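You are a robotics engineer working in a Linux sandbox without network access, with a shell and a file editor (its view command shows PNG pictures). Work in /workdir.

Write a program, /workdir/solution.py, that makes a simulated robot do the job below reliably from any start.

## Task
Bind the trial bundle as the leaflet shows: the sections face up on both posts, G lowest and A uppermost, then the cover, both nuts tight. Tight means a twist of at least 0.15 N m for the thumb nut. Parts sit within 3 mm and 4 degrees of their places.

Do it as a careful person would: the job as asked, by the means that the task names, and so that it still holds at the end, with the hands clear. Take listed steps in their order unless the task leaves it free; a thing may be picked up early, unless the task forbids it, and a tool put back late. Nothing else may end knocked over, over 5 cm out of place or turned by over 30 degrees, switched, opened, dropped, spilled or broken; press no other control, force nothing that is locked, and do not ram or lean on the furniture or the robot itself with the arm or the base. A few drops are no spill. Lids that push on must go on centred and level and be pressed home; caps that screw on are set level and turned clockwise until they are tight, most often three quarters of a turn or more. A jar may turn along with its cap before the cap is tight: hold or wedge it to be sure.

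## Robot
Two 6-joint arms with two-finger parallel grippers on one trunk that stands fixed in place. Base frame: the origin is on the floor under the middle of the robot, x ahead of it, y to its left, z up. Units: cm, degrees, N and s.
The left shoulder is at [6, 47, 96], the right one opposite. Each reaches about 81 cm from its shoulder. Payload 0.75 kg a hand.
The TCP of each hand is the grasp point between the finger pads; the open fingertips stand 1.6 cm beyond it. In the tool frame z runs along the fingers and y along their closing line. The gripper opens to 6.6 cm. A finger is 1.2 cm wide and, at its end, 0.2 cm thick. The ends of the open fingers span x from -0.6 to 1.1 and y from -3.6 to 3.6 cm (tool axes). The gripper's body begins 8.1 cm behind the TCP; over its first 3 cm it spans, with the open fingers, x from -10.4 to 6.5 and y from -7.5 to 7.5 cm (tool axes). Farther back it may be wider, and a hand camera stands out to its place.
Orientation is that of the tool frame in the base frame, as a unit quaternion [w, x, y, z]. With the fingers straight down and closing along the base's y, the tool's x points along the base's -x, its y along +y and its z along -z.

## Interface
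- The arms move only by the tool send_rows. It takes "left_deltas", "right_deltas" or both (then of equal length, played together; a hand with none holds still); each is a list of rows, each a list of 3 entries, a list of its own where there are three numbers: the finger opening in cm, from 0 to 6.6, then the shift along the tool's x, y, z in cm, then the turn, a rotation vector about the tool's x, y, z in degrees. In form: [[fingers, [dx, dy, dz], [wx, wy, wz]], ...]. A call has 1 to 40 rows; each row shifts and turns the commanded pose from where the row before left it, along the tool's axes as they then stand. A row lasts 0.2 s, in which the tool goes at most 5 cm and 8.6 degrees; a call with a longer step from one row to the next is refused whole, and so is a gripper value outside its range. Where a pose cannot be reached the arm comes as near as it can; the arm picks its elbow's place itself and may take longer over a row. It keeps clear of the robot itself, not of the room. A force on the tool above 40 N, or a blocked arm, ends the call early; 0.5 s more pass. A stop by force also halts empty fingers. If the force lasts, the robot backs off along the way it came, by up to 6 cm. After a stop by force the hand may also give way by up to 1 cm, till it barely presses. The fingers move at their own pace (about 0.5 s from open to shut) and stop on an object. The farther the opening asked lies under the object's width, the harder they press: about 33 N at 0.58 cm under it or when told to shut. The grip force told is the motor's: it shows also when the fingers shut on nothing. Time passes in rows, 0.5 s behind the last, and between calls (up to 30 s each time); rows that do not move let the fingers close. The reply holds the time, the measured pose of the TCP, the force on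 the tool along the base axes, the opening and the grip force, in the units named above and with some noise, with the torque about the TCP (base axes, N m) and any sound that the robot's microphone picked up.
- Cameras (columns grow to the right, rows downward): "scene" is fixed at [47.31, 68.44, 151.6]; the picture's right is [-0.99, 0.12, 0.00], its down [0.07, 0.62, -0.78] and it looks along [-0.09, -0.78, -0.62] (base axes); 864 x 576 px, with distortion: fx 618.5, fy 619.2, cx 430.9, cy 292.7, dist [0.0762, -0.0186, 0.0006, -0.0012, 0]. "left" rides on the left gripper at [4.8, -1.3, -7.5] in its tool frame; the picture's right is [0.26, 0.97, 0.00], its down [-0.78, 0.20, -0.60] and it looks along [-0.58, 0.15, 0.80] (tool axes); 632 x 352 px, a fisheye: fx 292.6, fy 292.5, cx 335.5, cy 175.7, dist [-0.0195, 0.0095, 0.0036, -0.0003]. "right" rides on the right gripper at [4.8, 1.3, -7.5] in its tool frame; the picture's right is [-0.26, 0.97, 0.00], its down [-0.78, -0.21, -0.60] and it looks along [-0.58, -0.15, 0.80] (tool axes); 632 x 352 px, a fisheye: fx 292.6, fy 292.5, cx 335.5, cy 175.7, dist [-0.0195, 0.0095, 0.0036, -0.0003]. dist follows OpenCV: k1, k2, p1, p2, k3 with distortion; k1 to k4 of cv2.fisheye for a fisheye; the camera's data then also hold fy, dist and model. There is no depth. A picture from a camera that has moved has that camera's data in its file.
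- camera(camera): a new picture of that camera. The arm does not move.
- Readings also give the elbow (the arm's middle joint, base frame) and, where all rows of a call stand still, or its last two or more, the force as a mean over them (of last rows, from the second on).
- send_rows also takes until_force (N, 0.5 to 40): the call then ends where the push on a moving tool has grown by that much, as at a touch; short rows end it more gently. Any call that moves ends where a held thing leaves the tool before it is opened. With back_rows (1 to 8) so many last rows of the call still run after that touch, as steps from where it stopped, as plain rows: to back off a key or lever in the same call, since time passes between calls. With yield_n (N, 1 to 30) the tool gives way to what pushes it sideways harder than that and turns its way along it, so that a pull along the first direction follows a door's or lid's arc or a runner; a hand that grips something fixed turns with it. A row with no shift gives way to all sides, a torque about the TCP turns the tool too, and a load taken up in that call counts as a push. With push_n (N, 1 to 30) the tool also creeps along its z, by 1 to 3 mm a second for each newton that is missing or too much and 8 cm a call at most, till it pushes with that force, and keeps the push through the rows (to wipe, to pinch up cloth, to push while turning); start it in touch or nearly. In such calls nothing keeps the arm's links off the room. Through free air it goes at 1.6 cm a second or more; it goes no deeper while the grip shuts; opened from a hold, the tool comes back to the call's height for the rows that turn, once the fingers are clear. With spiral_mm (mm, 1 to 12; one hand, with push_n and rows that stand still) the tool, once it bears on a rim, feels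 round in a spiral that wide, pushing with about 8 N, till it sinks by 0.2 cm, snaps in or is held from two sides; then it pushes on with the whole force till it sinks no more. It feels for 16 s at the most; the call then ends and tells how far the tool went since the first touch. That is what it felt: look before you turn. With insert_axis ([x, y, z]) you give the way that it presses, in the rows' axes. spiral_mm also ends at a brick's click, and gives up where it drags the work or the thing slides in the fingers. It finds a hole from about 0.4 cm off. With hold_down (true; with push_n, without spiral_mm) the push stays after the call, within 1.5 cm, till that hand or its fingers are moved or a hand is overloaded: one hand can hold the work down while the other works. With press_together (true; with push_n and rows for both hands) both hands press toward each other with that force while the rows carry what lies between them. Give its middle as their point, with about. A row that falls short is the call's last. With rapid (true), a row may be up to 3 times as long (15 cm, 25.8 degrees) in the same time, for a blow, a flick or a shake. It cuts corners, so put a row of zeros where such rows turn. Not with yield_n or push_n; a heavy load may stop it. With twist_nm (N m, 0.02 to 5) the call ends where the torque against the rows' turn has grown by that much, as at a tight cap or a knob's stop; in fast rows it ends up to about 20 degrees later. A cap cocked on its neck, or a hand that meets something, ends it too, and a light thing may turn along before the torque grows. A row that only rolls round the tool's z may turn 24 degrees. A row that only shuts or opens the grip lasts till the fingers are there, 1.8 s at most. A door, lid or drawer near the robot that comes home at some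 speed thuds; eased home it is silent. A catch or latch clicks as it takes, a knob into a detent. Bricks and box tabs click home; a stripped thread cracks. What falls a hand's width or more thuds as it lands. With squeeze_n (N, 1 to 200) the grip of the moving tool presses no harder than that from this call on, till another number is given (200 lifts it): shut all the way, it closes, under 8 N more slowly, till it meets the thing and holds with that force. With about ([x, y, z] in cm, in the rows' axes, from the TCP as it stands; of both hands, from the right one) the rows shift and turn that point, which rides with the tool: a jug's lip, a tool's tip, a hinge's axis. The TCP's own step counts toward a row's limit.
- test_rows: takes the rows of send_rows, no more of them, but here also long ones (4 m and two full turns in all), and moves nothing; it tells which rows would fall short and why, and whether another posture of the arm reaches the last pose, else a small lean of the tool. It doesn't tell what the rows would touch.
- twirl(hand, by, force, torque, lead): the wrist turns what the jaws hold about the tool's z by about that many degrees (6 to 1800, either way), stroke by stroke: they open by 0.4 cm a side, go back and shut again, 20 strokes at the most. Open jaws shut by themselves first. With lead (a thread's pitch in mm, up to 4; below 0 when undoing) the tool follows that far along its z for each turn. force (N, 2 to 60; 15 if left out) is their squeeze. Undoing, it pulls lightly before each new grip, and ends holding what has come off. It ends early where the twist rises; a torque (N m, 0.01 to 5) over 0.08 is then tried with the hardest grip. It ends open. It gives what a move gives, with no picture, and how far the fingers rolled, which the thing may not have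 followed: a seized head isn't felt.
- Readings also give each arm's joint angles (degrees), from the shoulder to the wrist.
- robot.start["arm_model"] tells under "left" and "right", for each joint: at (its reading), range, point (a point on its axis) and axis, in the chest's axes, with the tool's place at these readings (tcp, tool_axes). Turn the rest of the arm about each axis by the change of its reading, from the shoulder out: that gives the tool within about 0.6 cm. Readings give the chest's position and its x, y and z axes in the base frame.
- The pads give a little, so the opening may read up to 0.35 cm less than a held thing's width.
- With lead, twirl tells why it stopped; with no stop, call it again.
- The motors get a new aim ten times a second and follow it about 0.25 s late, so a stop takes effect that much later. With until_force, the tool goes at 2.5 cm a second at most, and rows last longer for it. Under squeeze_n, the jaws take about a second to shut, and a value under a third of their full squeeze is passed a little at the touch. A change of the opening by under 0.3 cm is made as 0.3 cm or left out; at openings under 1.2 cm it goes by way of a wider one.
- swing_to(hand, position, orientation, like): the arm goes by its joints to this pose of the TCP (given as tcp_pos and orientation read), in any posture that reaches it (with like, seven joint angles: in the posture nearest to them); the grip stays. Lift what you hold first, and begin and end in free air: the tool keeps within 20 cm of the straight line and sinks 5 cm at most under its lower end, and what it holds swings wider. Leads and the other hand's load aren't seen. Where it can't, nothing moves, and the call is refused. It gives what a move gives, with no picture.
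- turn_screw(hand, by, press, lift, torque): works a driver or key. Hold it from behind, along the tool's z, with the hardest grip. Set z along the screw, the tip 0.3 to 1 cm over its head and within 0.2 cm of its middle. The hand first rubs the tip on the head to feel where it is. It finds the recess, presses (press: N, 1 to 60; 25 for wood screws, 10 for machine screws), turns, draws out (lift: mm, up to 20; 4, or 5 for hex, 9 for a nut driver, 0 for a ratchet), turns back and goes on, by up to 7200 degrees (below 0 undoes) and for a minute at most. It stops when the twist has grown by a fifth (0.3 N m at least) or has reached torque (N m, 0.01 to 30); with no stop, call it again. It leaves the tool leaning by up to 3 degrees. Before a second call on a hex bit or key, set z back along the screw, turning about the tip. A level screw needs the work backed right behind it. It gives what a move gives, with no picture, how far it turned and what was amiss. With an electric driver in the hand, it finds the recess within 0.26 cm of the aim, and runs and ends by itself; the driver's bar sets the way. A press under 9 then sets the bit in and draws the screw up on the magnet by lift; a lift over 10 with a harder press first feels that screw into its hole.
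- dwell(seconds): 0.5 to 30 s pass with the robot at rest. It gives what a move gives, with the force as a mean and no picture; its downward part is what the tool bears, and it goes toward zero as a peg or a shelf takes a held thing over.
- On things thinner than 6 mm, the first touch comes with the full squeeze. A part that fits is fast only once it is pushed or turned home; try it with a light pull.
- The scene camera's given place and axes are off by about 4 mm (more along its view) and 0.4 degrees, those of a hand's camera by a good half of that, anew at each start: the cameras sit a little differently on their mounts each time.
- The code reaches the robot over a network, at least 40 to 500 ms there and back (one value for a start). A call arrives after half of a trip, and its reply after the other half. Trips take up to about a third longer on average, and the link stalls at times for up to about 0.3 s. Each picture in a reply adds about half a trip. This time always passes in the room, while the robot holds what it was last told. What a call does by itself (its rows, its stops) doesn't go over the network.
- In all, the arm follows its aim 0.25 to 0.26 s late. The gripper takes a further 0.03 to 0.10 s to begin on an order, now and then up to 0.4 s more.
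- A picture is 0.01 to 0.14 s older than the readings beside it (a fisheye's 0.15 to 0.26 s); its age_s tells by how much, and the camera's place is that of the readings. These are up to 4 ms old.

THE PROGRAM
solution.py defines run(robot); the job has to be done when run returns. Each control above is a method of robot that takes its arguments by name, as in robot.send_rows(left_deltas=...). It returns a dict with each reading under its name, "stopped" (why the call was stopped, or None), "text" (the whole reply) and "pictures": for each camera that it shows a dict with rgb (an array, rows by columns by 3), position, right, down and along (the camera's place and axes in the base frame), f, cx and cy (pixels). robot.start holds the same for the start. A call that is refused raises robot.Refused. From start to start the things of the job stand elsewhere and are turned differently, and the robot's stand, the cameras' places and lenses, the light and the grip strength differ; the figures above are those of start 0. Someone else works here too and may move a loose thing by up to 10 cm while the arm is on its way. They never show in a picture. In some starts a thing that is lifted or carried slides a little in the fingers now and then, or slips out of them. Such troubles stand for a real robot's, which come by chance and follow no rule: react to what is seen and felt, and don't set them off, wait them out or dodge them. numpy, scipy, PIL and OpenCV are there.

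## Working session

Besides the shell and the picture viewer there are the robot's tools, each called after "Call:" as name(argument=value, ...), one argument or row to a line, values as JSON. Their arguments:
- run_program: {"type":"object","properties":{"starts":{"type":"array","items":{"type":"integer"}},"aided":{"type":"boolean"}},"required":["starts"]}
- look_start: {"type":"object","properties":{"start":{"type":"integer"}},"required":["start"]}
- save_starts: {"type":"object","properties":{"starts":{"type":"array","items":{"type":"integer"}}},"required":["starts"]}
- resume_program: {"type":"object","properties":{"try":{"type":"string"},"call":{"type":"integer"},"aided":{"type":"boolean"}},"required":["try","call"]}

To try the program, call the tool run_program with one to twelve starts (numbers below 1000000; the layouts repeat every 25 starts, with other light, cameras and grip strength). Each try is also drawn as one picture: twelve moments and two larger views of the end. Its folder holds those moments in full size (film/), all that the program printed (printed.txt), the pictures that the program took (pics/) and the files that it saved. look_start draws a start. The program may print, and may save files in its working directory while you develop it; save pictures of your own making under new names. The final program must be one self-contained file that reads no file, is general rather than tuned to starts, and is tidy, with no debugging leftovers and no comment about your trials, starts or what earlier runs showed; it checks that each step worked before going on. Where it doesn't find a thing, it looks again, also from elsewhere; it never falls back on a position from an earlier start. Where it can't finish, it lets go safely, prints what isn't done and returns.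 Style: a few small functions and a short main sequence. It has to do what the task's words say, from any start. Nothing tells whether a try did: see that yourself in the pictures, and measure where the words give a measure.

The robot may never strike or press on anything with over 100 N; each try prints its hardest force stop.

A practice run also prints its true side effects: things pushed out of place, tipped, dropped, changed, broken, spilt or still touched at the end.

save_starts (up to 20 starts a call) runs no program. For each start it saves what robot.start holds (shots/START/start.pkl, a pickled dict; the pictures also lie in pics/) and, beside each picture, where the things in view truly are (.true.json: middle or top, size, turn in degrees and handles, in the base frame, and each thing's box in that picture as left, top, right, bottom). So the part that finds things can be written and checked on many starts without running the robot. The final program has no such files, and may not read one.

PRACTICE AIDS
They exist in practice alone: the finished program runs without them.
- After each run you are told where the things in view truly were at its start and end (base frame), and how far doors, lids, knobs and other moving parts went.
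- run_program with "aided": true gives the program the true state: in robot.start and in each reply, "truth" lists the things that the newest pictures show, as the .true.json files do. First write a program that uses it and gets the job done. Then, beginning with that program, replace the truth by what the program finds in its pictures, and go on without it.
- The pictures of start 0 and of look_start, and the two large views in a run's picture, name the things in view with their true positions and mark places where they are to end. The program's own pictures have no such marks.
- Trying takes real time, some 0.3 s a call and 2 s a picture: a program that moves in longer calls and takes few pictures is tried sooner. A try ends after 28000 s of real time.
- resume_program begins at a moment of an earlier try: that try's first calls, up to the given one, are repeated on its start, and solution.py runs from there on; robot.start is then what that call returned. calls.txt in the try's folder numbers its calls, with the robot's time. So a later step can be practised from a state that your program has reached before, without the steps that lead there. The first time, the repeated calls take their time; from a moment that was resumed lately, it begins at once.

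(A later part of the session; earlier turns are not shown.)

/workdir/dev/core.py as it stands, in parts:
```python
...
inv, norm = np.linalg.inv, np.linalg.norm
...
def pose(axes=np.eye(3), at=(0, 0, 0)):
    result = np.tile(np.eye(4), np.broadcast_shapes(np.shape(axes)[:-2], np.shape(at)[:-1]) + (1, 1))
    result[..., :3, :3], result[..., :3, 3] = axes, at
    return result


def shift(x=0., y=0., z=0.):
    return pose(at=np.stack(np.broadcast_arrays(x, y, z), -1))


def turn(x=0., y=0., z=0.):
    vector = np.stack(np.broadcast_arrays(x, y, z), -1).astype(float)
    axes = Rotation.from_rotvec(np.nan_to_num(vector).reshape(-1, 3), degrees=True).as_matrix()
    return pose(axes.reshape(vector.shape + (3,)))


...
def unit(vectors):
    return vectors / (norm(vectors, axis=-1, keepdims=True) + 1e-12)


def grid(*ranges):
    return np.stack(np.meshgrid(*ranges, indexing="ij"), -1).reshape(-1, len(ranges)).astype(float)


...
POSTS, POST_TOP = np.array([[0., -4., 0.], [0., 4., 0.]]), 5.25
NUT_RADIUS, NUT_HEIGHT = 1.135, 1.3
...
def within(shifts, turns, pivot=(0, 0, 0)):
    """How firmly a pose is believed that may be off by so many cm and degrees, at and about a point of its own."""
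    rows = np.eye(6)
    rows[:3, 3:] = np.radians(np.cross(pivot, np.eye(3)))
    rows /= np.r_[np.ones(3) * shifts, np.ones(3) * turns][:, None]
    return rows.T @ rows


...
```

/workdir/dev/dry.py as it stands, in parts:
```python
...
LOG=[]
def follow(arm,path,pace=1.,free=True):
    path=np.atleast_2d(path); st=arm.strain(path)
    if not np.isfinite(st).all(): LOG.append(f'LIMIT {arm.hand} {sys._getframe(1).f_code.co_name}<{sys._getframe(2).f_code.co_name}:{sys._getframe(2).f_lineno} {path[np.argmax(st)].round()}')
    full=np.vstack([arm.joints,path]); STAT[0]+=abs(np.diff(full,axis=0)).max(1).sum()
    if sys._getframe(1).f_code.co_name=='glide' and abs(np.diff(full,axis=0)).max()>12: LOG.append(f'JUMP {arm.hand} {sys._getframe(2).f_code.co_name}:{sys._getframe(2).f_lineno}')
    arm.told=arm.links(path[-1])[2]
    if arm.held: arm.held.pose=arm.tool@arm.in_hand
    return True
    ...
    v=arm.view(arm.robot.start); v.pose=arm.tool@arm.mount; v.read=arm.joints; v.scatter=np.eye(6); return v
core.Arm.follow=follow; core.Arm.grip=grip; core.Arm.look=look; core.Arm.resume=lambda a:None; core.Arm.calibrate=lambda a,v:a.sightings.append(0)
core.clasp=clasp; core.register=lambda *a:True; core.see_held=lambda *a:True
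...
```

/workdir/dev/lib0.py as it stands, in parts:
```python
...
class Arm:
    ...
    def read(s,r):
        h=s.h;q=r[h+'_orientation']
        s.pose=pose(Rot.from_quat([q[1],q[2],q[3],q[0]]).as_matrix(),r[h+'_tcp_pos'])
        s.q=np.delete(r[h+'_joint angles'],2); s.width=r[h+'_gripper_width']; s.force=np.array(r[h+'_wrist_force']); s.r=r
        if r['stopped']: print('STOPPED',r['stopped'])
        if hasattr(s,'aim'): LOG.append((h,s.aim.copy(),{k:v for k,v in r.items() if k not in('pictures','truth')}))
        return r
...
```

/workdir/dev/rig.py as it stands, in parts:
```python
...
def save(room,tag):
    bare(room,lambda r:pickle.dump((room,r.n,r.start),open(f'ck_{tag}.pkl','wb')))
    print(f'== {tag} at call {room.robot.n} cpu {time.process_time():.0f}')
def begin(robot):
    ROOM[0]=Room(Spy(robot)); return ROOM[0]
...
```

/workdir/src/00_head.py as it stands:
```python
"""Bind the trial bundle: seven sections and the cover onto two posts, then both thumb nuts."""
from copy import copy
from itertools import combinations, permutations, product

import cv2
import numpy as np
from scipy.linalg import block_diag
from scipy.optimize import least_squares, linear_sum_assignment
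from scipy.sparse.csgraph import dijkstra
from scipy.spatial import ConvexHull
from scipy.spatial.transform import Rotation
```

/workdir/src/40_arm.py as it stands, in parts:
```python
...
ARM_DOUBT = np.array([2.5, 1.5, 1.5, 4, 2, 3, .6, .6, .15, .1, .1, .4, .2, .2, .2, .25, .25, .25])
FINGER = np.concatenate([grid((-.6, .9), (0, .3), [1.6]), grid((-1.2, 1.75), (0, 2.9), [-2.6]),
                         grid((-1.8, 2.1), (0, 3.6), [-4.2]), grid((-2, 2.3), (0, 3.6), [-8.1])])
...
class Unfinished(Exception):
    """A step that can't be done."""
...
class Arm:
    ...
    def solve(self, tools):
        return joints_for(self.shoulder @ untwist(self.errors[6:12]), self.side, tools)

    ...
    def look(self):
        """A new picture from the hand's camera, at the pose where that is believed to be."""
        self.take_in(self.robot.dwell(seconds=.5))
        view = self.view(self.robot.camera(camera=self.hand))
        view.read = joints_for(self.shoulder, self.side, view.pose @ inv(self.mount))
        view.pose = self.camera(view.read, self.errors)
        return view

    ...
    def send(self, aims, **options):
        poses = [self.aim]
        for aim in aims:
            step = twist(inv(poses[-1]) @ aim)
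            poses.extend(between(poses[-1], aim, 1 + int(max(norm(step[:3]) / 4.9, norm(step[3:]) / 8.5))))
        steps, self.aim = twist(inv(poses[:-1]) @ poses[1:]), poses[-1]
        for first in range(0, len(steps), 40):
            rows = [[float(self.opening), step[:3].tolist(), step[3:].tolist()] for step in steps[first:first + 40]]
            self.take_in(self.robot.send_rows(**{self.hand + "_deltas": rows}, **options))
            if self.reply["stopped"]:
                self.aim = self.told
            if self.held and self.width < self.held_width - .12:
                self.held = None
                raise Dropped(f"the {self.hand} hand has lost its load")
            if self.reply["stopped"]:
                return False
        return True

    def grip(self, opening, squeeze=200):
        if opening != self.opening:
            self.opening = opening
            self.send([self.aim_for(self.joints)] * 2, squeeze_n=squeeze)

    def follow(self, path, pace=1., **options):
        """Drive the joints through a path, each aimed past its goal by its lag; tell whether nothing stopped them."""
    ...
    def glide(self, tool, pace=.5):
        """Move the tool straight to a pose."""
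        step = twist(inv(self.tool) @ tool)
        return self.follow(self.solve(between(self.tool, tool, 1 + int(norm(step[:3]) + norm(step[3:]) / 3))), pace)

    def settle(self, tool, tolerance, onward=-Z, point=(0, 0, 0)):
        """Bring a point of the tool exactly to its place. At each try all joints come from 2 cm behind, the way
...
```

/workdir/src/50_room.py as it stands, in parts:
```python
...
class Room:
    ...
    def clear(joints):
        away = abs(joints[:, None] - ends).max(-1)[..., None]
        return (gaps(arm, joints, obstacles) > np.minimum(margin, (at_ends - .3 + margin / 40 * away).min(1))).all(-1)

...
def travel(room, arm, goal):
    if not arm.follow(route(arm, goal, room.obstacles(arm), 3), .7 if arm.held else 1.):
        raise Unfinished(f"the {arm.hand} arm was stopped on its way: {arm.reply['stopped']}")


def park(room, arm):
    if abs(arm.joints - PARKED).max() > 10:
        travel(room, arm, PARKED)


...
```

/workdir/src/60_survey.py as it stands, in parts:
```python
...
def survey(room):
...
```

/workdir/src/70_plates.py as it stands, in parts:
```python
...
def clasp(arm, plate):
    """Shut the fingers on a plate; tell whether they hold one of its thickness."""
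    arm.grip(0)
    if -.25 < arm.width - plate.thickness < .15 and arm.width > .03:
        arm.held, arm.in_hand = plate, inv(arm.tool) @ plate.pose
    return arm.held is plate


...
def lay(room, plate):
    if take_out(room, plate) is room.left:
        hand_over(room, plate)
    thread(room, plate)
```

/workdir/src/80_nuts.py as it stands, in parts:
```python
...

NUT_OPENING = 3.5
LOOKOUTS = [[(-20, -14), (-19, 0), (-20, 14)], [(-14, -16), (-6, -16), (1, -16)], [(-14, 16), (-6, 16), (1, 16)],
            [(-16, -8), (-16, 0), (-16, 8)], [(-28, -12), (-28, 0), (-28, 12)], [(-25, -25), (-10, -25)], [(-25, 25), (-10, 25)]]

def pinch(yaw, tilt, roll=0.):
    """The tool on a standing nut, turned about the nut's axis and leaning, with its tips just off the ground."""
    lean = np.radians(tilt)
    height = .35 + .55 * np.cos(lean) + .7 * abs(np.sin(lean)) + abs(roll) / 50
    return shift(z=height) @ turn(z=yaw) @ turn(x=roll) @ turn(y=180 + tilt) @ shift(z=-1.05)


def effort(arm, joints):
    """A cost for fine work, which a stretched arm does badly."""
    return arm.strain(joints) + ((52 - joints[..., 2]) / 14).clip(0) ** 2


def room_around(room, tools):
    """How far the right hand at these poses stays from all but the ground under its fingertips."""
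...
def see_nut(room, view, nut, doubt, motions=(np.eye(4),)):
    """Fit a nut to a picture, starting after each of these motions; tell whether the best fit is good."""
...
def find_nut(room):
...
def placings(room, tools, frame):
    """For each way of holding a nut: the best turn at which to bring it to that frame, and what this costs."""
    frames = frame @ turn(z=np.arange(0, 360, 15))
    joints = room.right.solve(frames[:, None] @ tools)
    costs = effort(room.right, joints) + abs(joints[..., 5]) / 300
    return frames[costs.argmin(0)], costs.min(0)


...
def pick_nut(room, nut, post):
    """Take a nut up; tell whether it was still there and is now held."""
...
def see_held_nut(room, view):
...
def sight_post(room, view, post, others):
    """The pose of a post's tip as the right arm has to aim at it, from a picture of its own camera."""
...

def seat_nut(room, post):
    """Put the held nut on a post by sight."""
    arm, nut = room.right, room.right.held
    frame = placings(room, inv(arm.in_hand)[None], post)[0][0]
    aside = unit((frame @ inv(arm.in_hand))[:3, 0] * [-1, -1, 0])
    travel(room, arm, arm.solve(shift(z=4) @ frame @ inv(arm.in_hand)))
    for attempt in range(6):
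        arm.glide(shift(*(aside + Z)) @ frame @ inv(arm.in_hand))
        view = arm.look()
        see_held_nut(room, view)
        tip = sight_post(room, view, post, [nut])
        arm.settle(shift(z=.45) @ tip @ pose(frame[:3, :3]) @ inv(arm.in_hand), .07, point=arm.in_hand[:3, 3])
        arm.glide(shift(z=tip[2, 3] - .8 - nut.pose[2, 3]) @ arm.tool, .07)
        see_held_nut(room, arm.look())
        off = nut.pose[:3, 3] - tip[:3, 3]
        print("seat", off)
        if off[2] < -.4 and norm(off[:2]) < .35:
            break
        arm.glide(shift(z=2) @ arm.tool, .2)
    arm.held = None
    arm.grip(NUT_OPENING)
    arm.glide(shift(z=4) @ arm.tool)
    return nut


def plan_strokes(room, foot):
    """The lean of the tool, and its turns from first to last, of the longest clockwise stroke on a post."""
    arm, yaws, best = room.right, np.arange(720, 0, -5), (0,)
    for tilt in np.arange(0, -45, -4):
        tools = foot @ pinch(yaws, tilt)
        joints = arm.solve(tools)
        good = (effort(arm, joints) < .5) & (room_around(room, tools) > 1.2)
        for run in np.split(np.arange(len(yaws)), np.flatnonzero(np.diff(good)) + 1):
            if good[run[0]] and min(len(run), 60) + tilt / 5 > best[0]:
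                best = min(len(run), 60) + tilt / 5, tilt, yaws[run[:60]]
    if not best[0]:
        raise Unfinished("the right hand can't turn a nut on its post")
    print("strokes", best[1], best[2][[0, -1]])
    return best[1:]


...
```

```bash
cd /workdir && python - <<'E'
p='src/40_arm.py'; s=open(p).read()
s=s.replace("if self.held and self.width < self.held_width - .12:","if self.held and self.width < EMPTY:")
s=s.replace("FINGER = np.concatenate(","EMPTY = .07  # fingers that have shut on nothing are nearer than this\nFINGER = np.concatenate(")
open(p,'w').write(s)
p='src/70_plates.py'; s=open(p).read()
s=s.replace("and arm.width > .03:","and arm.width > EMPTY:")
open(p,'w').write(s)
p='src/80_nuts.py'; s=open(p).read()
a=s.index("def seat_nut(");
s=s[:a]+'''def seat_nut(room, post):
    """Put the held nut on a post by sight, and let go of it."""
    arm, nut = room.right, room.right.held
    frame = placings(room, inv(arm.in_hand)[None], post)[0][0]
    aside = unit((frame @ inv(arm.in_hand))[:3, 0] * [-1, -1, 0])
    travel(room, arm, arm.solve(shift(z=4) @ frame @ inv(arm.in_hand)))
    for attempt in range(8):
        arm.glide(shift(*(aside + Z)) @ frame @ inv(arm.in_hand))
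        view = arm.look()
        see_held_nut(room, view)
        tip = sight_post(room, view, post, [nut])
        aim = tip @ turn(z=120 * attempt) @ shift(.15 * (attempt > 1), 0, .45)
        arm.settle(pose(frame[:3, :3], aim[:3, 3]) @ inv(arm.in_hand), .07, point=arm.in_hand[:3, 3])
        arm.glide(shift(z=tip[2, 3] - .8 - nut.pose[2, 3]) @ arm.tool, .07)
        see_held_nut(room, arm.look())
        off = nut.pose[:3, 3] - tip[:3, 3]
        print("seat", off)
        if off[2] < -.4 and norm(off[:2]) < .35:
            break
        arm.glide(shift(z=2) @ arm.tool, .2)
    else:
        raise Unfinished("a nut doesn't go onto its post")
    arm.held = None
    arm.grip(NUT_OPENING)
    arm.glide(shift(z=4) @ arm.tool)


def plan_strokes(room, foot):
    """The tool's poses on a nut, 5 degrees apart, in the longest clockwise stroke that needs little lean."""
    arm, yaws, best = room.right, np.arange(720, 0, -5), (0,)
    for tilt in np.arange(0, -45, -4):
        tools = foot @ pinch(yaws, tilt)
        good = (effort(arm, arm.solve(tools)) < .5) & (room_around(room, tools) > 1.2)
        for run in np.split(np.arange(len(yaws)), np.flatnonzero(np.diff(good)) + 1):
            if good[run[0]] and min(len(run), 60) + tilt / 5 > best[0]:
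                best = min(len(run), 60) + tilt / 5, pinch(yaws[run[:60]], tilt)
                plan = tilt, yaws[run[:60]][[0, -1]]
    if not best[0]:
        raise Unfinished("the right hand can't turn a nut on its post")
    print("strokes", *plan)
    return best[1]


def stroke(arm, tools, load):
    """Turn the gripped nut through these poses, in short steps once it bears a load.
    Give how many poses were passed, the greatest twist felt, and whether the pads slipped."""
    done, twists, across = 0, [], (inv(tools[0]) @ arm.tool)[0, 3]
    while done < len(tools) - 1:
        path = tools[done + 1:done + (4 if max([load, *twists[-2:]]) > LOADED else 19)]
        done += len(path)
        went = arm.follow(arm.solve(path))
        twists.append(arm.reply["right_torque"] @ arm.told[:3, 2] / arm.told[2, 2])
        slipped = not went or abs((inv(tools[done]) @ arm.tool)[0, 3] - across) > .5
        LOG.append(f"{5 * done}:{twists[-1]:.2f}/{(inv(tools[done]) @ arm.tool)[0, 3] - across:.1f}")
        if slipped or twists[-1] > WELL_TIGHT:
            break
    return done, max(twists), slipped


LOG = []


def screw_down(room, nut, post):
    """Turn a nut clockwise, stroke by stroke, till it is well tight or the hardest grip can do no more.
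    Tell whether it sat on its post."""
    arm, foot = room.right, shift(z=room.height - POST_TOP) @ post
    tools = plan_strokes(room, foot)
    travel(room, arm, arm.solve(shift(z=4) @ foot @ tools[0]))
    arm.glide(shift(z=2) @ foot @ tools[0])
    nut.pose = shift(z=-.65) @ post
    if not see_nut(room, arm.look(), nut, within(.4, .5), shift(*grid((0, -.4, .4), (0, -.4, .4)).T)):
        return False
    tools, turned, load, slips = shift(*nut.pose[:2, 3], nut.pose[2, 3] - .45) @ tools, 0, 0, 0
    while turned < 4000:
        arm.settle(tools[0], .25)
        arm.grip(0)
        if abs(arm.width - 2 * NUT_RADIUS) > .4:
            break
        done, load, slipped = stroke(arm, tools, load * (load > TIGHT))
        turned, slips = turned + 5 * done, slips + (slipped and load > TIGHT)
        print("stroke", turned, *LOG, arm.width)
        LOG.clear()
        arm.grip(NUT_OPENING)
        if load > WELL_TIGHT or slips > 1:
            nut.pose = foot
            arm.glide(shift(z=5) @ arm.tool)
            return True
        arm.follow(arm.solve(shift(z=1.5) @ tools[done::-1]))
    arm.grip(NUT_OPENING)
    arm.glide(shift(z=5) @ arm.tool)
    return False


def bind(room, post):
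    """Put a nut on the post whose tip has this pose, and tighten it."""
    for _ in range(6):
        with suppress(Dropped):
            nut = find_nut(room)
            if pick_nut(room, nut, post):
                seat_nut(room, post)
                if screw_down(room, nut, post):
                    return room.bound.append(nut)
    raise Unfinished("a nut is not tight")


'''
s=s.replace('''NUT_OPENING = 3.5
''','''NUT_OPENING = 3.5
LOADED, TIGHT, WELL_TIGHT = .09, .15, .26  # twists on a nut, in N m
''')
open(p,'w').write(s)
p='src/00_head.py'; s=open(p).read()
s=s.replace("from copy import copy\n","from contextlib import suppress\nfrom copy import copy\n")
open(p,'w').write(s)
E
dev/build.sh
cat > dev/sol_main.py <<'E'
import sys; sys.path.insert(0,'/workdir/dev')
from rig import *
def run(robot):
    room=begin(robot)
    try:
        survey(room); save(room,'survey')
        for plate in room.plates:
            lay(room,plate); save(room,plate.name[-1])
        park(room,room.left)
        for i,post in enumerate(POSTS):
            bind(room,room.jig.pose@shift(*(post+POST_TOP*Z))); save(room,f'n{i}')
        park(room,room.right)
    except Exception: traceback.print_exc(file=sys.stdout)
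E
cp dev/sol_main.py solution.py
sed -i 's/def follow(arm,path,pace=1.,free=True):/def follow(arm,path,pace=1.,**k):/; s/core.Arm.follow=follow;/core.Arm.follow=follow; core.Arm.settle=lambda a,t,*r,**k:follow(a,[a.solve(t)]);/' dev/dry.py
cd dev && (timeout 560 python dry.py '[0,4,11,14]' & timeout 560 python dry.py '[1,3,12,20]'; wait)
```

```text
1 | 22s travel 6355 | [-16.  23.  21.] 35 | [-19.  16.  17.] 30 | margin 1.5 route<travel<thread<lay | [-18.  20.  17.] 32
0 | 25s travel 6928 | [-21.  18.  21.] 35 | [-17.  20.  17.] 31 | [-18.  20.  17.] 32
4 | 21s travel 6726 | [ 5. 19. 21.] 28 | [ 5. 20. 16.] 26 | [-18.  20.  17.] 32
3 | 24s travel 6907 | [-15.  21.  18.] 31 | [-17.  20.  17.] 31 | [-17.  18.  18.] 30
11 | 21s travel 6701 | [-16.  20.  22.] 34 | [-20.  18.  17.] 32 | [-20.  21.  19.] 34
12 | 24s travel 7249 | [ 8. 19. 25.] 32 | [ 5. 18. 16.] 24 | [ 7. 18. 15.] 25
14 | 21s travel 7200 | [ 5. 19. 21.] 28 | [-14.  22.  16.] 31 | [-18.  20.  17.] 32
20 | 25s travel 7301 | [ 8. 19. 25.] 32 | [ 7. 17. 19.] 27 | [ 7. 18. 15.] 25
```

Call:
run_program(
  starts=[0,3,4,11,12,14],
  aided=true,
)

```text
start 0: the program ran to its end; ended at 1128 s after 647 calls; force stops 0; side effects: none; picture: runs/026_start0/film.png
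truly, at the start (base frame, cm): costs section middle [42.5, 14.3, 83.5], turned -165.0 degrees; exhibits section middle [57.6, -33.9, 83.5], turned -24.0 degrees; letters section middle [39.7, 24.9, 83.5], turned -165.0 degrees; reports section middle [53.1, -43.9, 83.5], turned -24.0 degrees; statements section middle [43.9, 8.9, 83.5], turned -165.0 degrees; orders section middle [55.4, -38.9, 83.5], turned -24.0 degrees; pleadings section middle [41.1, 19.6, 83.5], turned -165.0 degrees; front cover middle [50.9, -49.0, 83.1], turned -24.0 degrees; thumb nut middle [38.1, -22.7, 74.6], turned 101.0 degrees; paper sorter middle [41.8, 16.9, 76.5], turned -75.0 degrees; paper sorter middle [54.3, -41.4, 76.5], turned -114.0 degrees
truly, at the end (base frame, cm): costs section middle [52.7, -10.1, 80.5], turned -90.0 degrees; exhibits section middle [52.7, -10.1, 81.0], turned -90.0 degrees; letters section middle [52.7, -10.1, 81.6], turned -90.0 degrees; reports section middle [52.7, -10.1, 82.2], turned -90.0 degrees; statements section middle [52.7, -10.1, 82.8], turned -90.0 degrees; orders section middle [52.7, -10.1, 83.4], turned -90.0 degrees; pleadings section middle [52.7, -10.2, 83.8], turned -90.0 degrees; front cover middle [53.4, -10.1, 84.2], turned -91.0 degrees; thumb nut middle [59.6, -14.1, 85.0], turned 132.0 degrees; back board middle [53.4, -10.1, 82.7], turned -90.0 degrees; paper sorter middle [41.8, 17.0, 76.5], turned -76.0 degrees; paper sorter middle [54.2, -41.5, 76.5], turned -114.0 degrees
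roke 880 15:-0.07/-0.0 30:0.00/-0.0 45:-0.06/-0.0 60:-0.18/-0.0 75:-0.14/-0.1 90:-0.23/-0.1 105:-0.01/-0.1 110:0.17/-0.1 2.17 T[59.6, -14.1][84.6, 85.9] y24 t0
546 stroke 990 15:-0.05/-0.0 30:-0.11/0.0 45:-0.02/0.0 60:-0.19/-0.0 75:-0.10/-0.0 90:-0.02/-0.1 105:0.01/-0.1 110:0.18/-0.1 2.04 T[59.6, -14.1][84.6, 85.9] y-91 t0
559 stroke 1100 15:-0.08/0.0 30:0.07/0.0 45:-0.01/0.0 60:-0.09/0.0 75:-0.15/0.0 90:-0.15/-0.0 105:0.08/-0.1 110:-0.06/-0.1 2.17 T[59.6, -14.1][84.5, 85.8] y161 t0
566 stroke 1210 90:-0.19/-0.1 110:0.08/-0.1 2.05 T[59.6, -14.1][84.5, 85.8] y45 t0
573 stroke 1320 90:-0.21/-0.1 110:0.21/-0.1 2.17 T[59.6, -14.1][84.5, 85.8] y-65 t0
586 stroke 1430 15:-0.02/0.1 30:-0.03/0.1 45:-0.01/0.1 60:-0.18/0.1 75:-0.26/0.0 90:-0.08/-0.0 105:0.05/-0.0 110:0.02/-0.0 2.04 T[59.6, -14.1][84.5, 85.8] y178 t0
593 stroke 1540 90:-0.06/-0.1 110:0.20/-0.1 2.17 T[59.6, -14.1][84.5, 85.8] y69 t0
606 stroke 1650 15:-0.05/-0.0 30:-0.10/-0.0 45:-0.14/-0.0 60:-0.16/-0.1 75:-0.20/-0.1 90:-0.14/-0.1 105:-0.03/-0.1 110:0.12/-0.2 2.04 T[59.6, -14.1][84.4, 85.7] y-46 t0
613 stroke 1760 90:-0.24/-0.0 110:0.05/-0.1 2.17 T[59.6, -14.1][84.4, 85.7] y-155 t0
620 stroke 1870 90:-0.19/-0.1 110:-0.08/-0.1 2.05 T[59.6, -14.1][84.4, 85.7] y89 t0
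627 stroke 1980 90:-0.13/-0.2 110:0.11/-0.2 2.17 T[59.7, -14.0][84.3, 85.6] y-21 t0
634 stroke 2090 90:-0.13/-0.1 110:0.11/-0.1 2.04 T[59.6, -14.1][84.3, 85.6] y-136 t0
641 stroke 2200 90:0.04/-0.1 110:0.31/-0.1 2.04 T[59.6, -14.1][84.3, 85.6] y132 t0
== n0 at call 643 cpu 50
647 nut 0 [16 49] [ 47.08 -18.13  73.98] [-0.  0.  1.] 
647 nut 0 [27 45] [ 43.46 -44.61  74.03] [0. 0. 1.] 
647 nut 0 [24 44] [ 44.25 -42.02  74.01] [-0. -0.  1.] 
647 nut 0 [35 42] [ 57.89 -12.78  84.26] [-0. -0.  1.] 
647 pinch [336.17 -34.45  -0.17] -0.0888443 8.210897082146069 [  15.54   24.21  136.92 -112.02   22.91  147.67]
Traceback (most recent call last):
  File "solution.py", line 11, in run
    bind(room,room.jig.pose@shift(*(post+POST_TOP*Z))); save(room,f'n{i}')
    ~~~~^^^^^^^^^^^^^^^^^^^^^^^^^^^^^^^^^^^^^^^^^^^^^^
  File "/workdir/dev/core.py", line 1362, in bind
    if pick_nut(room, nut, post):
       ~~~~~~~~^^^^^^^^^^^^^^^^^
  File "/workdir/dev/core.py", line 1228, in pick_nut
    arm, tool = room.right, plan_pinch(room, nut, post)
                            ~~~~~~~~~~^^^^^^^^^^^^^^^^^
  File "/workdir/dev/core.py", line 1222, in plan_pinch
    raise Unfinished("the right hand can't get at a nut")
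core.Unfinished: the right hand can't get at a nut

start 3: the program ran to its end; ended at 1306 s after 668 calls; force stops 0; side effects: tb nut1 is still touched; picture: runs/026_start3/film.png
truly, at the start (base frame, cm): costs section middle [48.0, 15.0, 83.5], turned 158.0 degrees; exhibits section middle [38.7, -34.0, 83.5], turned 30.0 degrees; letters section middle [52.1, 25.2, 83.5], turned 158.0 degrees; reports section middle [44.2, -43.5, 83.5], turned 30.0 degrees; statements section middle [46.0, 9.9, 83.5], turned 158.0 degrees; orders section middle [41.4, -38.8, 83.5], turned 30.0 degrees; pleadings section middle [50.1, 20.1, 83.5], turned 158.0 degrees; front cover middle [47.0, -48.3, 83.1], turned 30.0 degrees; thumb nut middle [31.6, -20.9, 74.6], turned 79.0 degrees; thumb nut middle [45.0, -0.3, 74.6], turned 115.0 degrees; paper sorter middle [49.0, 17.6, 76.5], turned -112.0 degrees; back board middle [48.5, -15.0, 82.7], turned -90.0 degrees
truly, at the end (base frame, cm): costs section middle [47.7, -15.1, 80.5], turned -90.0 degrees; exhibits section middle [47.7, -15.1, 81.0], turned -90.0 degrees; letters section middle [47.7, -15.0, 81.6], turned -90.0 degrees; reports section middle [47.7, -15.0, 82.2], turned -90.0 degrees; statements section middle [47.7, -15.1, 82.8], turned -90.0 degrees; orders section middle [47.8, -14.9, 83.4], turned -90.0 degrees; pleadings section middle [47.8, -15.0, 83.8], turned -90.0 degrees; front cover middle [48.4, -15.1, 84.2], turned -89.0 degrees; thumb nut middle [54.6, -19.0, 85.0], turned 107.0 degrees; thumb nut middle [54.9, -10.9, 88.0], turned -149.0 degrees; back board middle [48.4, -15.0, 82.7], turned -90.0 degrees; leaflet middle [77.2, -13.3, 87.3], turned -83.0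 degrees; paper sorter middle [49.0, 17.6, 76.5], turned -112.0 degrees; paper sorter middle [42.8, -41.1, 76.5], turned -60.0 degrees
55.89 -10.43  86.92] [ 0.02 -0.02  1.  ] T[56.0, -10.5][86.4, 88.8] y-151 t21
607 post [63 67 16 19  0  0] [-0.11 -0.07  0.07] [ 0.04  0.03  0.17 -0.03 -0.04  0.05]
614 nut 7 [27 44] [ 54.18 -11.22  85.71] [0.17 0.06 0.98] T[54.7, -11.0][85.0, 87.3] y-151 t19
614 seat [-0.12 -0.27  0.19] T[54.7, -11.0][85.0, 87.3] y-151 t19
618 nut 0 [22 44] [ 55.13 -10.6   85.89] [ 0.01 -0.01  1.  ] T[55.6, -10.5][85.5, 87.3] y-155 t13
618 post [61 63 14 19  0  0] [-0.13 -0.09 -0.  ] [ 0.08  0.09  0.17  0.2  -0.11 -0.01]
623 nut 0 [23 44] [ 54.67 -10.84  85.6 ] [-0.02  0.    1.  ] T[55.1, -10.7][85.0, 87.1] y-152 t16
623 seat [0.41 0.14 0.16] T[55.1, -10.7][85.0, 87.1] y-152 t16
627 nut 2 [22 44] [ 55.5  -10.68  86.78] [0.16 0.04 0.99] T[56.1, -10.5][86.2, 88.3] y-151 t17
627 post [58 60 19 19  0  0] [-0.11 -0.08  0.04] [ 0.03  0.03  0.17  0.09  0.04 -0.  ]
632 nut 6 [20 44] [ 54.7  -10.67  85.82] [-0.22 -0.09  0.97] T[55.0, -10.5][84.9, 87.3] y-148 t21
632 seat [0.39 0.32 0.06] T[55.0, -10.5][84.9, 87.3] y-148 t21
636 nut 12 [23 44] [ 55.73 -10.39  86.63] [0.19 0.02 0.98] T[56.2, -10.4][86.2, 88.6] y-148 t22
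636 post [59 60 18 19  0  0] [-0.11 -0.05  0.04] [0.01 0.04 0.16 0.06 0.01 0.02]
641 nut 12 [23 44] [ 54.54 -10.81  85.28] [0.18 0.01 0.98] T[55.0, -10.8][84.9, 87.3] y-148 t21
641 seat [0.31 0.   0.06] T[55.0, -10.8][84.9, 87.3] y-148 t21
645 nut 12 [25 44] [ 55.62 -10.23  86.71] [0.19 0.   0.98] T[56.0, -10.3][86.3, 88.7] y-148 t21
645 post [59 60 17 19  0  0] [-0.12 -0.08  0.02] [ 0.05  0.05  0.16  0.09 -0.05  0.01]
656 nut 27 [19 32] [ 54.95 -10.78  85.18] [0.12 0.05 0.99] T[55.0, -10.9][85.1, 87.0] y-152 t11
656 seat [ 0.66  0.18 -0.29] T[55.0, -10.9][85.1, 87.0] y-152 t11
660 nut 33 [34 44] [ 55.51 -10.6   86.51] [-0.38 -0.16  0.91] T[55.2, -10.8][86.3, 88.0] y-154 t9
660 post [58 71 15 19  0  0] [ 0.01 -0.06 -0.07] [ 0.12  0.04  0.01 -0.06 -0.17 -0.3 ]
667 nut 19 [21 31] [ 54.47 -10.9   85.39] [0.33 0.1  0.94] T[54.7, -11.0][84.9, 87.4] y-149 t24
667 seat [0.05 0.05 0.02] T[54.7, -11.0][84.9, 87.4] y-149 t24
Traceback (most recent call last):
  File "solution.py", line 11, in run
    bind(room,room.jig.pose@shift(*(post+POST_TOP*Z))); save(room,f'n{i}')
    ~~~~^^^^^^^^^^^^^^^^^^^^^^^^^^^^^^^^^^^^^^^^^^^^^^
  File "/workdir/dev/core.py", line 1363, in bind
    seat_nut(room, post)
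    ~~~~~~~~^^^^^^^^^^^^
  File "/workdir/dev/core.py", line 1285, in seat_nut
    raise Unfinished("a nut doesn't go onto its post")
core.Unfinished: a nut doesn't go onto its post

start 4: the program ran to its end; ended at 1281 s after 612 calls; force stops 0; side effects: none; picture: runs/026_start4/film.png
truly, at the start (base frame, cm): costs section middle [44.4, 4.7, 83.5], turned -145.0 degrees; exhibits section middle [52.2, -45.3, 83.5], turned -35.0 degrees; letters section middle [38.1, 13.7, 83.5], turned -145.0 degrees; reports section middle [45.9, -54.3, 83.5], turned -35.0 degrees; statements section middle [47.6, 0.2, 83.5], turned -145.0 degrees; orders section middle [49.1, -49.8, 83.5], turned -35.0 degrees; pleadings section middle [41.3, 9.2, 83.5], turned -145.0 degrees; front cover middle [42.7, -58.8, 83.1], turned -35.0 degrees; thumb nut middle [31.6, -11.5, 74.6], turned -71.0 degrees; thumb nut middle [29.5, -24.7, 74.6], turned 165.0 degrees; paper sorter middle [42.8, 7.0, 76.5], turned -55.0 degrees; paper sorter middle [47.5, -52.0, 76.5], turned -125.0 degrees; back board middle [43.5, -20.0, 82.7], turned -90.0 degrees
truly, at the end (base frame, cm): costs section middle [42.8, -20.1, 80.5], turned -90.0 degrees; exhibits section middle [42.9, -20.1, 81.0], turned -90.0 degrees; letters section middle [42.9, -20.1, 81.6], turned -90.0 degrees; reports section middle [42.8, -20.0, 82.2], turned -90.0 degrees; statements section middle [42.8, -20.0, 82.8], turned -90.0 degrees; orders section middle [42.9, -19.9, 83.4], turned -90.0 degrees; pleadings section middle [42.8, -19.9, 83.8], turned -90.0 degrees; front cover middle [43.6, -19.9, 84.2], turned -90.0 degrees; thumb nut middle [49.8, -16.0, 84.9], turned -122.0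 degrees; thumb nut middle [49.8, -24.0, 85.0], turned -175.0 degrees
 180:0.05/0.2 270:0.05/0.3 295:0.00/0.2 2.08 T[49.6, -24.1][84.5, 85.8] y-117 t0
477 stroke 2065 90:0.05/0.1 180:-0.01/0.2 270:0.05/0.2 295:0.04/0.2 2.03 T[49.7, -24.1][84.3, 85.6] y-41 t0
487 stroke 2200 90:0.11/-0.0 105:0.15/0.0 120:0.20/0.0 135:0.27/0.0 2.17 T[49.7, -24.1][84.3, 85.6] y-175 t0
== n0 at call 489 cpu 53
493 nut 0 [44 54] [ 30.74 -10.73  73.99] [0. 0. 1.] 
493 nut 0 [46 54] [ 30.74 -10.71  73.98] [0. 0. 1.] 
493 nut 0 [22 38] [38.19 -1.13 74.  ] [-0. -0.  1.] 
493 nut 0 [17 28] [31.2   8.95 74.  ] [-0.  0.  1.] 
493 pinch [347.94 -15.79   0.  ] 1.7081299 0.35744520719502965 [ 61.33  33.78 104.57 -24.15  39.57  91.87]
497 nut 0 [52 54] [ 30.76 -10.69  73.97] [ 0. -0.  1.] T[31.6, -11.5][74.0, 75.3] y-71 t0
497 nut 0 [53 54] [ 30.77 -10.69  73.96] [0. 0. 1.] T[31.6, -11.5][74.0, 75.3] y-71 t0
497 nut 0 [51 54] [ 30.77 -10.69  73.96] [0. 0. 1.] T[31.6, -11.5][74.0, 75.3] y-71 t0
497 nut 0 [53 54] [ 30.77 -10.69  73.95] [0. 0. 1.] T[31.6, -11.5][74.0, 75.3] y-71 t0
502 grip 2.03 [-0.    0.19 -0.15 -0.6  -0.19 -0.39]
504 nut 0 [40 41] [ 30.81 -10.45  73.99] [0. 0. 1.] T[31.7, -11.2][74.0, 75.3] y-77 t0
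509 nut 0 [39 41] [ 49.56 -14.82  86.06] [0.02 0.01 1.  ] T[50.5, -15.7][86.1, 87.4] y-32 t0
509 post [53 59 17 19  0  0] [-0.03 -0.01  0.02] [-0.04  0.05  0.06  0.16  0.26 -0.66]
520 nut 0 [36 38] [ 48.75 -15.12  84.82] [ 0.01 -0.01  1.  ] T[49.7, -16.0][84.8, 86.1] y-33 t0
520 seat [-0.01  0.03 -0.65] T[49.7, -16.0][84.8, 86.1] y-33 t0
522 strokes 0 [555 260]
526 nut 0 [50 53] [ 48.78 -15.22  84.71] [-0.  0.  1.] T[49.7, -16.0][84.8, 86.1] y-33 t0
533 stroke 295 90:0.07/0.1 180:0.07/0.2 270:0.01/0.2 295:0.10/0.1 2.03 T[49.6, -16.1][84.7, 86.0] y18 t0
543 stroke 590 90:0.02/0.1 180:0.04/0.1 270:0.04/0.2 295:0.04/0.1 2.17 T[49.6, -16.1][84.7, 86.0] y86 t0
553 stroke 885 90:0.03/0.1 180:0.05/0.2 270:0.01/0.2 295:0.04/0.1 2.02 T[49.6, -16.1][84.6, 85.9] y148 t0
563 stroke 1180 90:0.05/0.2 180:0.05/0.2 270:0.02/0.2 295:0.04/0.1 2.04 T[49.6, -16.1][84.5, 85.8] y-163 t0
573 stroke 1475 90:0.04/0.1 180:0.05/0.1 270:-0.01/0.2 295:0.08/0.1 2.03 T[49.6, -16.1][84.5, 85.8] y-118 t0
583 stroke 1770 90:0.02/0.0 180:0.07/-0.0 270:0.03/0.1 295:0.02/0.1 2.18 T[49.7, -16.1][84.4, 85.7] y-56 t0
593 stroke 2065 90:0.04/-0.1 180:0.02/-0.0 270:0.07/0.0 295:0.05/0.0 2.03 T[49.7, -16.1][84.3, 85.6] y12 t0
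609 stroke 2230 90:0.20/-0.0 105:0.12/-0.2 120:0.12/-0.0 135:0.23/-0.1 150:0.26/-0.1 165:0.33/-0.1 2.04 T[49.8, -16.0][84.3, 85.6] y-122 t0
== n1 at call 611 cpu 59

start 11: the program ran to its end; ended at 1266 s after 717 calls; force stops 0; side effects: tb nut1 is still touched; picture: runs/026_start11/film.png
truly, at the start (base frame, cm): costs section middle [41.9, 3.9, 83.5], turned -178.0 degrees; exhibits section middle [58.3, -42.7, 83.5], turned 19.0 degrees; letters section middle [41.5, 14.9, 83.5], turned -178.0 degrees; reports section middle [61.8, -53.2, 83.5], turned 19.0 degrees; statements section middle [42.2, -1.6, 83.5], turned -178.0 degrees; orders section middle [60.0, -48.0, 83.5], turned 19.0 degrees; pleadings section middle [41.7, 9.4, 83.5], turned -178.0 degrees; front cover middle [63.5, -58.4, 83.1], turned 19.0 degrees; thumb nut middle [43.2, -14.7, 74.6], turned -59.0 degrees; thumb nut middle [43.7, -7.2, 74.6], turned 62.0 degrees; paper sorter middle [41.8, 6.6, 76.5], turned -88.0 degrees; paper sorter middle [60.9, -50.6, 76.5], turned -71.0 degrees
truly, at the end (base frame, cm): costs section middle [52.9, -20.1, 80.5], turned -89.0 degrees; exhibits section middle [52.9, -20.0, 81.0], turned -90.0 degrees; letters section middle [53.0, -20.1, 81.6], turned -90.0 degrees; reports section middle [52.9, -20.0, 82.2], turned -90.0 degrees; statements section middle [52.9, -20.1, 82.8], turned -90.0 degrees; orders section middle [53.0, -20.0, 83.4], turned -90.0 degrees; pleadings section middle [52.9, -20.1, 83.8], turned -90.0 degrees; front cover middle [53.7, -20.1, 84.2], turned -90.0 degrees; thumb nut middle [59.8, -24.0, 84.9], turned -119.0 degrees; thumb nut middle [60.3, -16.2, 87.7], turned 13.0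 degrees; back board middle [53.6, -20.0, 82.7], turned -90.0 degrees; leaflet middle [76.7, -13.1, 87.3], turned -95.0 degrees; paper sorter middle [41.8, 6.5, 76.5], turned -88.0 degrees; paper sorter middle [60.9, -50.5, 76.5], turned -72.0 degrees
7.49  86.64] [-0.19  0.06  0.98] T[60.6, -16.0][86.6, 88.2] y14 t7
658 post [ 33 104   8  13   0   0] [ 0.48 -0.45 -0.36] [ 0.5   0.32 -0.55 -0.24 -0.93 -0.32]
669 nut 30 [27 42] [ 61.2  -17.47  85.01] [-0.08  0.03  1.  ] T[59.6, -16.0][85.4, 86.8] y14 t4
669 seat [-0.04  0.04 -0.08] T[59.6, -16.0][85.4, 86.8] y14 t4
673 nut 22 [25 31] [ 61.1  -17.37  86.6 ] [ 0.12 -0.03  0.99] T[60.0, -16.0][86.5, 88.3] y13 t9
673 post [ 44 113   9  13   0   0] [ 0.49 -0.42 -0.25] [ 0.44  0.1  -0.59  0.02 -1.01 -0.33]
678 nut 4 [28 35] [ 61.02 -17.26  85.32] [ 0.39 -0.1   0.91] T[60.4, -16.0][85.4, 86.7] y14 t1
678 seat [-0.22  0.21  0.11] T[60.4, -16.0][85.4, 86.7] y14 t1
682 nut 3 [25 30] [ 62.28 -17.35  87.22] [-0.43  0.09  0.9 ] T[60.8, -15.9][86.7, 89.1] y16 t24
682 post [23 67  6 13  0  0] [-0.32 -0.09 -0.06] [ 0.19 -0.04  0.3   0.37 -0.14  0.01]
687 nut 12 [21 31] [ 60.63 -16.99  85.16] [ 0.15 -0.03  0.99] T[59.3, -15.7][85.4, 86.8] y14 t2
687 seat [ 0.19  0.16 -0.23] T[59.3, -15.7][85.4, 86.8] y14 t2
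691 nut 5 [26 30] [ 61.54 -17.26  86.58] [-0.13  0.04  0.99] T[60.4, -15.9][86.5, 88.1] y14 t7
691 post [ 36 106  10  13   0   0] [ 0.52 -0.43 -0.34] [ 0.46  0.32 -0.56 -0.15 -0.87 -0.29]
698 nut 14 [24 32] [ 61.1  -17.48  85.26] [ 0.41 -0.06  0.91] T[60.2, -16.1][85.4, 86.7] y14 t0
698 seat [-0.17  0.    0.15] T[60.2, -16.1][85.4, 86.7] y14 t0
702 nut 3 [25 29] [ 62.25 -17.17  87.44] [-0.46  0.08  0.88] T[60.5, -15.7][86.8, 89.3] y16 t25
702 post [24 62 10 13  0  0] [-0.33 -0.08 -0.09] [ 0.18 -0.02  0.34  0.41 -0.12 -0.06]
707 nut 1 [26 39] [ 61.   -17.14  85.45] [-0.25  0.07  0.97] T[59.3, -15.7][85.4, 86.8] y14 t3
707 seat [ 0.57 -0.01  0.09] T[59.3, -15.7][85.4, 86.8] y14 t3
711 nut 9 [23 30] [ 60.79 -17.21  86.51] [ 0.3  -0.09  0.95] T[60.0, -16.0][86.0, 88.3] y15 t18
711 post [ 48 118  11  13   0   0] [ 0.51 -0.34 -0.31] [ 0.35 -0.03 -0.67 -0.52 -1.09 -0.01]
716 nut 0 [27 30] [ 61.38 -17.3   85.4 ] [-0.04  0.01  1.  ] T[60.4, -16.0][85.4, 86.8] y14 t1
716 seat [0.11 0.09 0.26] T[60.4, -16.0][85.4, 86.8] y14 t1
Traceback (most recent call last):
  File "solution.py", line 11, in run
    bind(room,room.jig.pose@shift(*(post+POST_TOP*Z))); save(room,f'n{i}')
    ~~~~^^^^^^^^^^^^^^^^^^^^^^^^^^^^^^^^^^^^^^^^^^^^^^
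  File "/workdir/dev/core.py", line 1363, in bind
    seat_nut(room, post)
    ~~~~~~~~^^^^^^^^^^^^
  File "/workdir/dev/core.py", line 1285, in seat_nut
    raise Unfinished("a nut doesn't go onto its post")
core.Unfinished: a nut doesn't go onto its post

start 12: the program ran to its end; ended at 518 s after 251 calls; force stops 0; side effects: tb costs is still touched; picture: runs/026_start12/film.png
truly, at the start (base frame, cm): costs section middle [43.0, 12.0, 83.5], turned -180.0 degrees; exhibits section middle [35.1, -39.5, 83.5], turned 25.0 degrees; letters section middle [43.0, 23.0, 83.5], turned -180.0 degrees; reports section middle [39.7, -49.5, 83.5], turned 25.0 degrees; statements section middle [43.1, 6.5, 83.5], turned -180.0 degrees; orders section middle [37.4, -44.5, 83.5], turned 25.0 degrees; pleadings section middle [43.0, 17.5, 83.5], turned -180.0 degrees; front cover middle [42.0, -54.5, 83.1], turned 25.0 degrees; thumb nut middle [26.7, -26.8, 74.6], turned 46.0 degrees; thumb nut middle [18.3, -4.2, 74.6], turned -104.0 degrees; back board middle [38.5, -15.0, 82.7], turned -90.0 degrees; paper sorter middle [43.0, 14.8, 76.5], turned -90.0 degrees; leaflet middle [69.0, -15.8, 87.3], turned -85.0 degrees
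truly, at the end (base frame, cm): costs section middle [37.3, -13.8, 89.7], turned -90.0 degrees; exhibits section middle [35.1, -39.5, 83.5], turned 25.0 degrees; letters section middle [43.0, 23.0, 83.5], turned -180.0 degrees; reports section middle [39.7, -49.5, 83.5], turned 25.0 degrees; statements section middle [43.1, 6.5, 83.5], turned -180.0 degrees; orders section middle [37.4, -44.5, 83.5], turned 25.0 degrees; pleadings section middle [43.0, 17.5, 83.5], turned -180.0 degrees; front cover middle [42.0, -54.5, 83.1], turned 25.0 degrees; thumb nut middle [26.7, -26.8, 74.6], turned 46.0 degrees; thumb nut middle [18.3, -4.2, 74.6], turned -104.0 degrees; back board middle [38.4, -15.0, 82.7], turned -90.0 degrees; leaflet middle [69.0, -15.8, 87.3], turned -85.0 degrees; paper sorter middle [43.0, 14.8, 76.5], turned -90.0 degrees; paper sorter middle [38.6, -47.0, 76.5], turned -65.0 degrees
4] yaw -1 tilt 8
128 held section G [190 272] [ 0.26 -0.44 -0.22  0.12  0.87 -0.9 ]
128 holes [ 0.25 -0.24  1.16  0.36 -0.25  1.24] true [ 0.59 -0.34  1.44] yaw -2 tilt 3
138 holes [0.11 0.26 1.3  0.1  0.26 1.34] true [0.29 0.18 1.54] yaw -1 tilt 3
148 held section G [189 272] [-0.04  0.03  0.05  0.04 -0.53  0.29]
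148 holes [ 0.02  0.26  1.5  -0.04  0.26  1.6 ] true [0.3  0.2  1.76] yaw 0 tilt 2
151 holes [-0.16  0.01 -0.35 -0.12  0.01 -0.35] true [ 0.11 -0.12 -0.18] yaw -1 tilt 9
161 held section G [172 268] [-0.13  0.04 -0.31 -0.77  1.29  0.73]
161 holes [-0.01  0.35  1.15 -0.15  0.35  1.1 ] true [0.29 0.3  1.44] yaw 0 tilt 3
171 held section G [177 268] [ 0.05  0.04 -0.03  0.18  0.08 -0.21]
171 holes [0.09 0.14 1.34 0.14 0.14 1.45] true [0.39 0.08 1.44] yaw -1 tilt 3
181 held section G [165 268] [-0.05 -0.1   0.01 -0.34  0.03  0.01]
181 holes [-0.09  0.04  1.39 -0.06  0.04  1.45] true [ 0.29 -0.02  1.64] yaw -1 tilt 3
184 held section G [164 268] [ 0.01 -0.03  0.07 -0.49 -0.36 -0.07]
184 holes [-0.32  0.1  -0.5  -0.36  0.1  -0.63] true [ 0.03 -0.02 -0.16] yaw -1 tilt 8
194 held section G [154 268] [-0.11  0.06 -0.18 -0.1   0.79  0.52]
194 holes [-0.02  0.35  1.37 -0.09  0.35  1.39] true [0.39 0.28 1.64] yaw -1 tilt 3
204 held section G [163 268] [ 0.03  0.04  0.02  0.03 -0.07 -0.12]
204 holes [0.08 0.24 1.43 0.08 0.24 1.49] true [ 0.49 -0.04  1.64] yaw -2 tilt 3
214 held section G [149 268] [-0.03 -0.02 -0.02 -0.19  0.1   0.02]
214 holes [ 0.03  0.26  1.36 -0.02  0.26  1.36] true [0.49 0.18 1.64] yaw -1 tilt 3
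217 held section G [160 268] [-0.01 -0.   -0.1  -0.06  0.47  0.17]
217 holes [0.21 0.2  1.03 0.22 0.2  1.13] true [0.68 0.06 1.32] yaw -2 tilt 4
227 holes [-0.26 -0.06  4.7  -0.13 -0.07  5.01] true [ 0.14 -0.04  3.66] yaw -2 tilt 7
237 holes [-0.18  0.19  4.82 -0.07  0.19  4.94] true [0.16 0.28 3.78] yaw -1 tilt 6
247 holes [-0.26  0.02  4.78 -0.18  0.02  4.88] true [-0.03 -0.02  3.8 ] yaw -1 tilt 5
251 held section G [174 249] [-0.02 -0.1  -0.05 -0.75  0.5  -0.59]
251 holes [-0.59  1.1   3.67 -0.6   1.1   3.67] true [-0.4   1.2   3.86] yaw 0 tilt 2
Traceback (most recent call last):
  File "solution.py", line 8, in run
    lay(room,plate); save(room,plate.name[-1])
    ~~~^^^^^^^^^^^^
  File "/workdir/dev/core.py", line 1123, in lay
    thread(room, plate)
    ~~~~~~^^^^^^^^^^^^^
  File "/workdir/dev/core.py", line 1109, in thread
    raise Unfinished(f"{plate.name} doesn't go onto the posts")
core.Unfinished: section G doesn't go onto the posts

start 14: the program ran to its end; ended at 281 s after 128 calls; force stops 0; side effects: none; picture: runs/026_start14/film.png
truly, at the start (base frame, cm): costs section middle [43.0, 7.1, 83.5], turned 147.0 degrees; exhibits section middle [41.6, -40.7, 83.5], turned -20.0 degrees; letters section middle [49.0, 16.3, 83.5], turned 147.0 degrees; reports section middle [37.9, -51.1, 83.5], turned -20.0 degrees; statements section middle [39.9, 2.5, 83.5], turned 147.0 degrees; orders section middle [39.7, -45.9, 83.5], turned -20.0 degrees; pleadings section middle [46.0, 11.7, 83.5], turned 147.0 degrees; front cover middle [36.1, -56.3, 83.1], turned -20.0 degrees; thumb nut middle [34.3, -15.5, 74.6], turned -54.0 degrees; thumb nut middle [28.9, -22.8, 74.6], turned 153.0 degrees; back board middle [43.5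, -20.0, 82.7], turned -90.0 degrees; paper sorter middle [44.5, 9.4, 76.5], turned -123.0 degrees; paper sorter middle [38.8, -48.5, 76.5], turned -110.0 degrees
truly, at the end (base frame, cm): costs section middle [42.7, -20.1, 80.5], turned -90.0 degrees; exhibits section middle [42.7, -20.1, 81.0], turned -90.0 degrees; letters section middle [48.1, 16.8, 83.5], turned 147.0 degrees; reports section middle [37.9, -51.1, 83.5], turned -20.0 degrees; statements section middle [39.9, 2.5, 83.5], turned 147.0 degrees; orders section middle [39.7, -45.9, 83.5], turned -20.0 degrees; pleadings section middle [46.0, 11.7, 83.5], turned 147.0 degrees; front cover middle [36.0, -56.3, 83.1], turned -20.0 degrees; thumb nut middle [34.3, -15.5, 74.6], turned -54.0 degrees; thumb nut middle [28.9, -22.8, 74.6], turned 153.0 degrees; paper sorter middle [44.5, 9.4, 76.5], turned -123.0 degrees; back board middle [43.5, -20.0, 82.7], turned -90.0 degrees
== survey at call 33 cpu 11
36 hover section G left [62 76 85 89 81 83  0  0] [-0.04 -0.05  0.11 -0.01  0.14 -0.14]
63 holes [-1.26  0.02  1.98 -1.27  0.02  2.  ] true [-1.31 -0.1   2.04] yaw 0 tilt 3
71 holes [-0.05 -0.04  0.71 -0.07 -0.04  0.69] true [-0.11 -0.1   0.64] yaw 0 tilt 3
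74 holes [ 0.03 -0.07 -1.22  0.06 -0.07 -1.2 ] true [ 0.02  0.   -1.18] yaw 0 tilt 9
79 lies [127 254] [-0.1  -0.01  0.07 -0.81 -0.11  0.27] true [ 0.   0.  -5.1] yaw 0 tilt 0
== G at call 79 cpu 15
84 hover section F right [ 37  54  55  55 115 116 138 138] [-0.15  0.03  0.25  0.21 -0.65  0.19]
99 holes [-1.55 -0.03  1.75 -1.52 -0.03  1.73] true [-1.52 -0.02  1.72] yaw -1 tilt 4
109 holes [-0.01 -0.06  0.69 -0.   -0.06  0.7 ] true [0.09 0.   0.74] yaw 0 tilt 3
112 holes [-0.02 -0.   -1.13  0.05 -0.   -1.08] true [-0.07  0.08 -1.06] yaw -1 tilt 8
117 lies [265 274] [-0.12  0.01  0.08  0.06  0.84 -0.03] true [-0.1 -0.1 -4.7] yaw 0 tilt 0
== F at call 117 cpu 18
122 hover section E left [171 174   0   0   0   0] [-0.03 -0.11 -0.09 -0.15 -0.2  -0.34]
  STOP 128 send_rows stopped in row 5 (left hand): the held thing left the tool; the commanded pose is now the measured one
Traceback (most recent call last):
  File "solution.py", line 8, in run
    lay(room,plate); save(room,plate.name[-1])
    ~~~^^^^^^^^^^^^
  File "/workdir/dev/core.py", line 1121, in lay
    if take_out(room, plate) is room.left:
       ~~~~~~~~^^^^^^^^^^^^^
  File "/workdir/dev/core.py", line 975, in take_out
    arm.glide(start @ shift(-5.5) @ tool, .35)
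    ~~~~~~~~~^^^^^^^^^^^^^^^^^^^^^^^^^^^^^^^^^
  File "/workdir/dev/core.py", line 573, in glide
    return self.follow(self.solve(between(self.tool, tool, 1 + int(norm(step[:3]) + norm(step[3:]) / 3))), pace)
           ~~~~~~~~~~~^^^^^^^^^^^^^^^^^^^^^^^^^^^^^^^^^^^^^^^^^^^^^^^^^^^^^^^^^^^^^^^^^^^^^^^^^^^^^^^^^^^^^^^^^^
  File "/workdir/dev/core.py", line 568, in follow
    return self.send(aims, **options)
           ~~~~~~~~~^^^^^^^^^^^^^^^^^
  File "/workdir/dev/core.py", line 545, in send
    raise Dropped(f"the {self.hand} hand has lost its load")
core.Dropped: the left hand has lost its load
```

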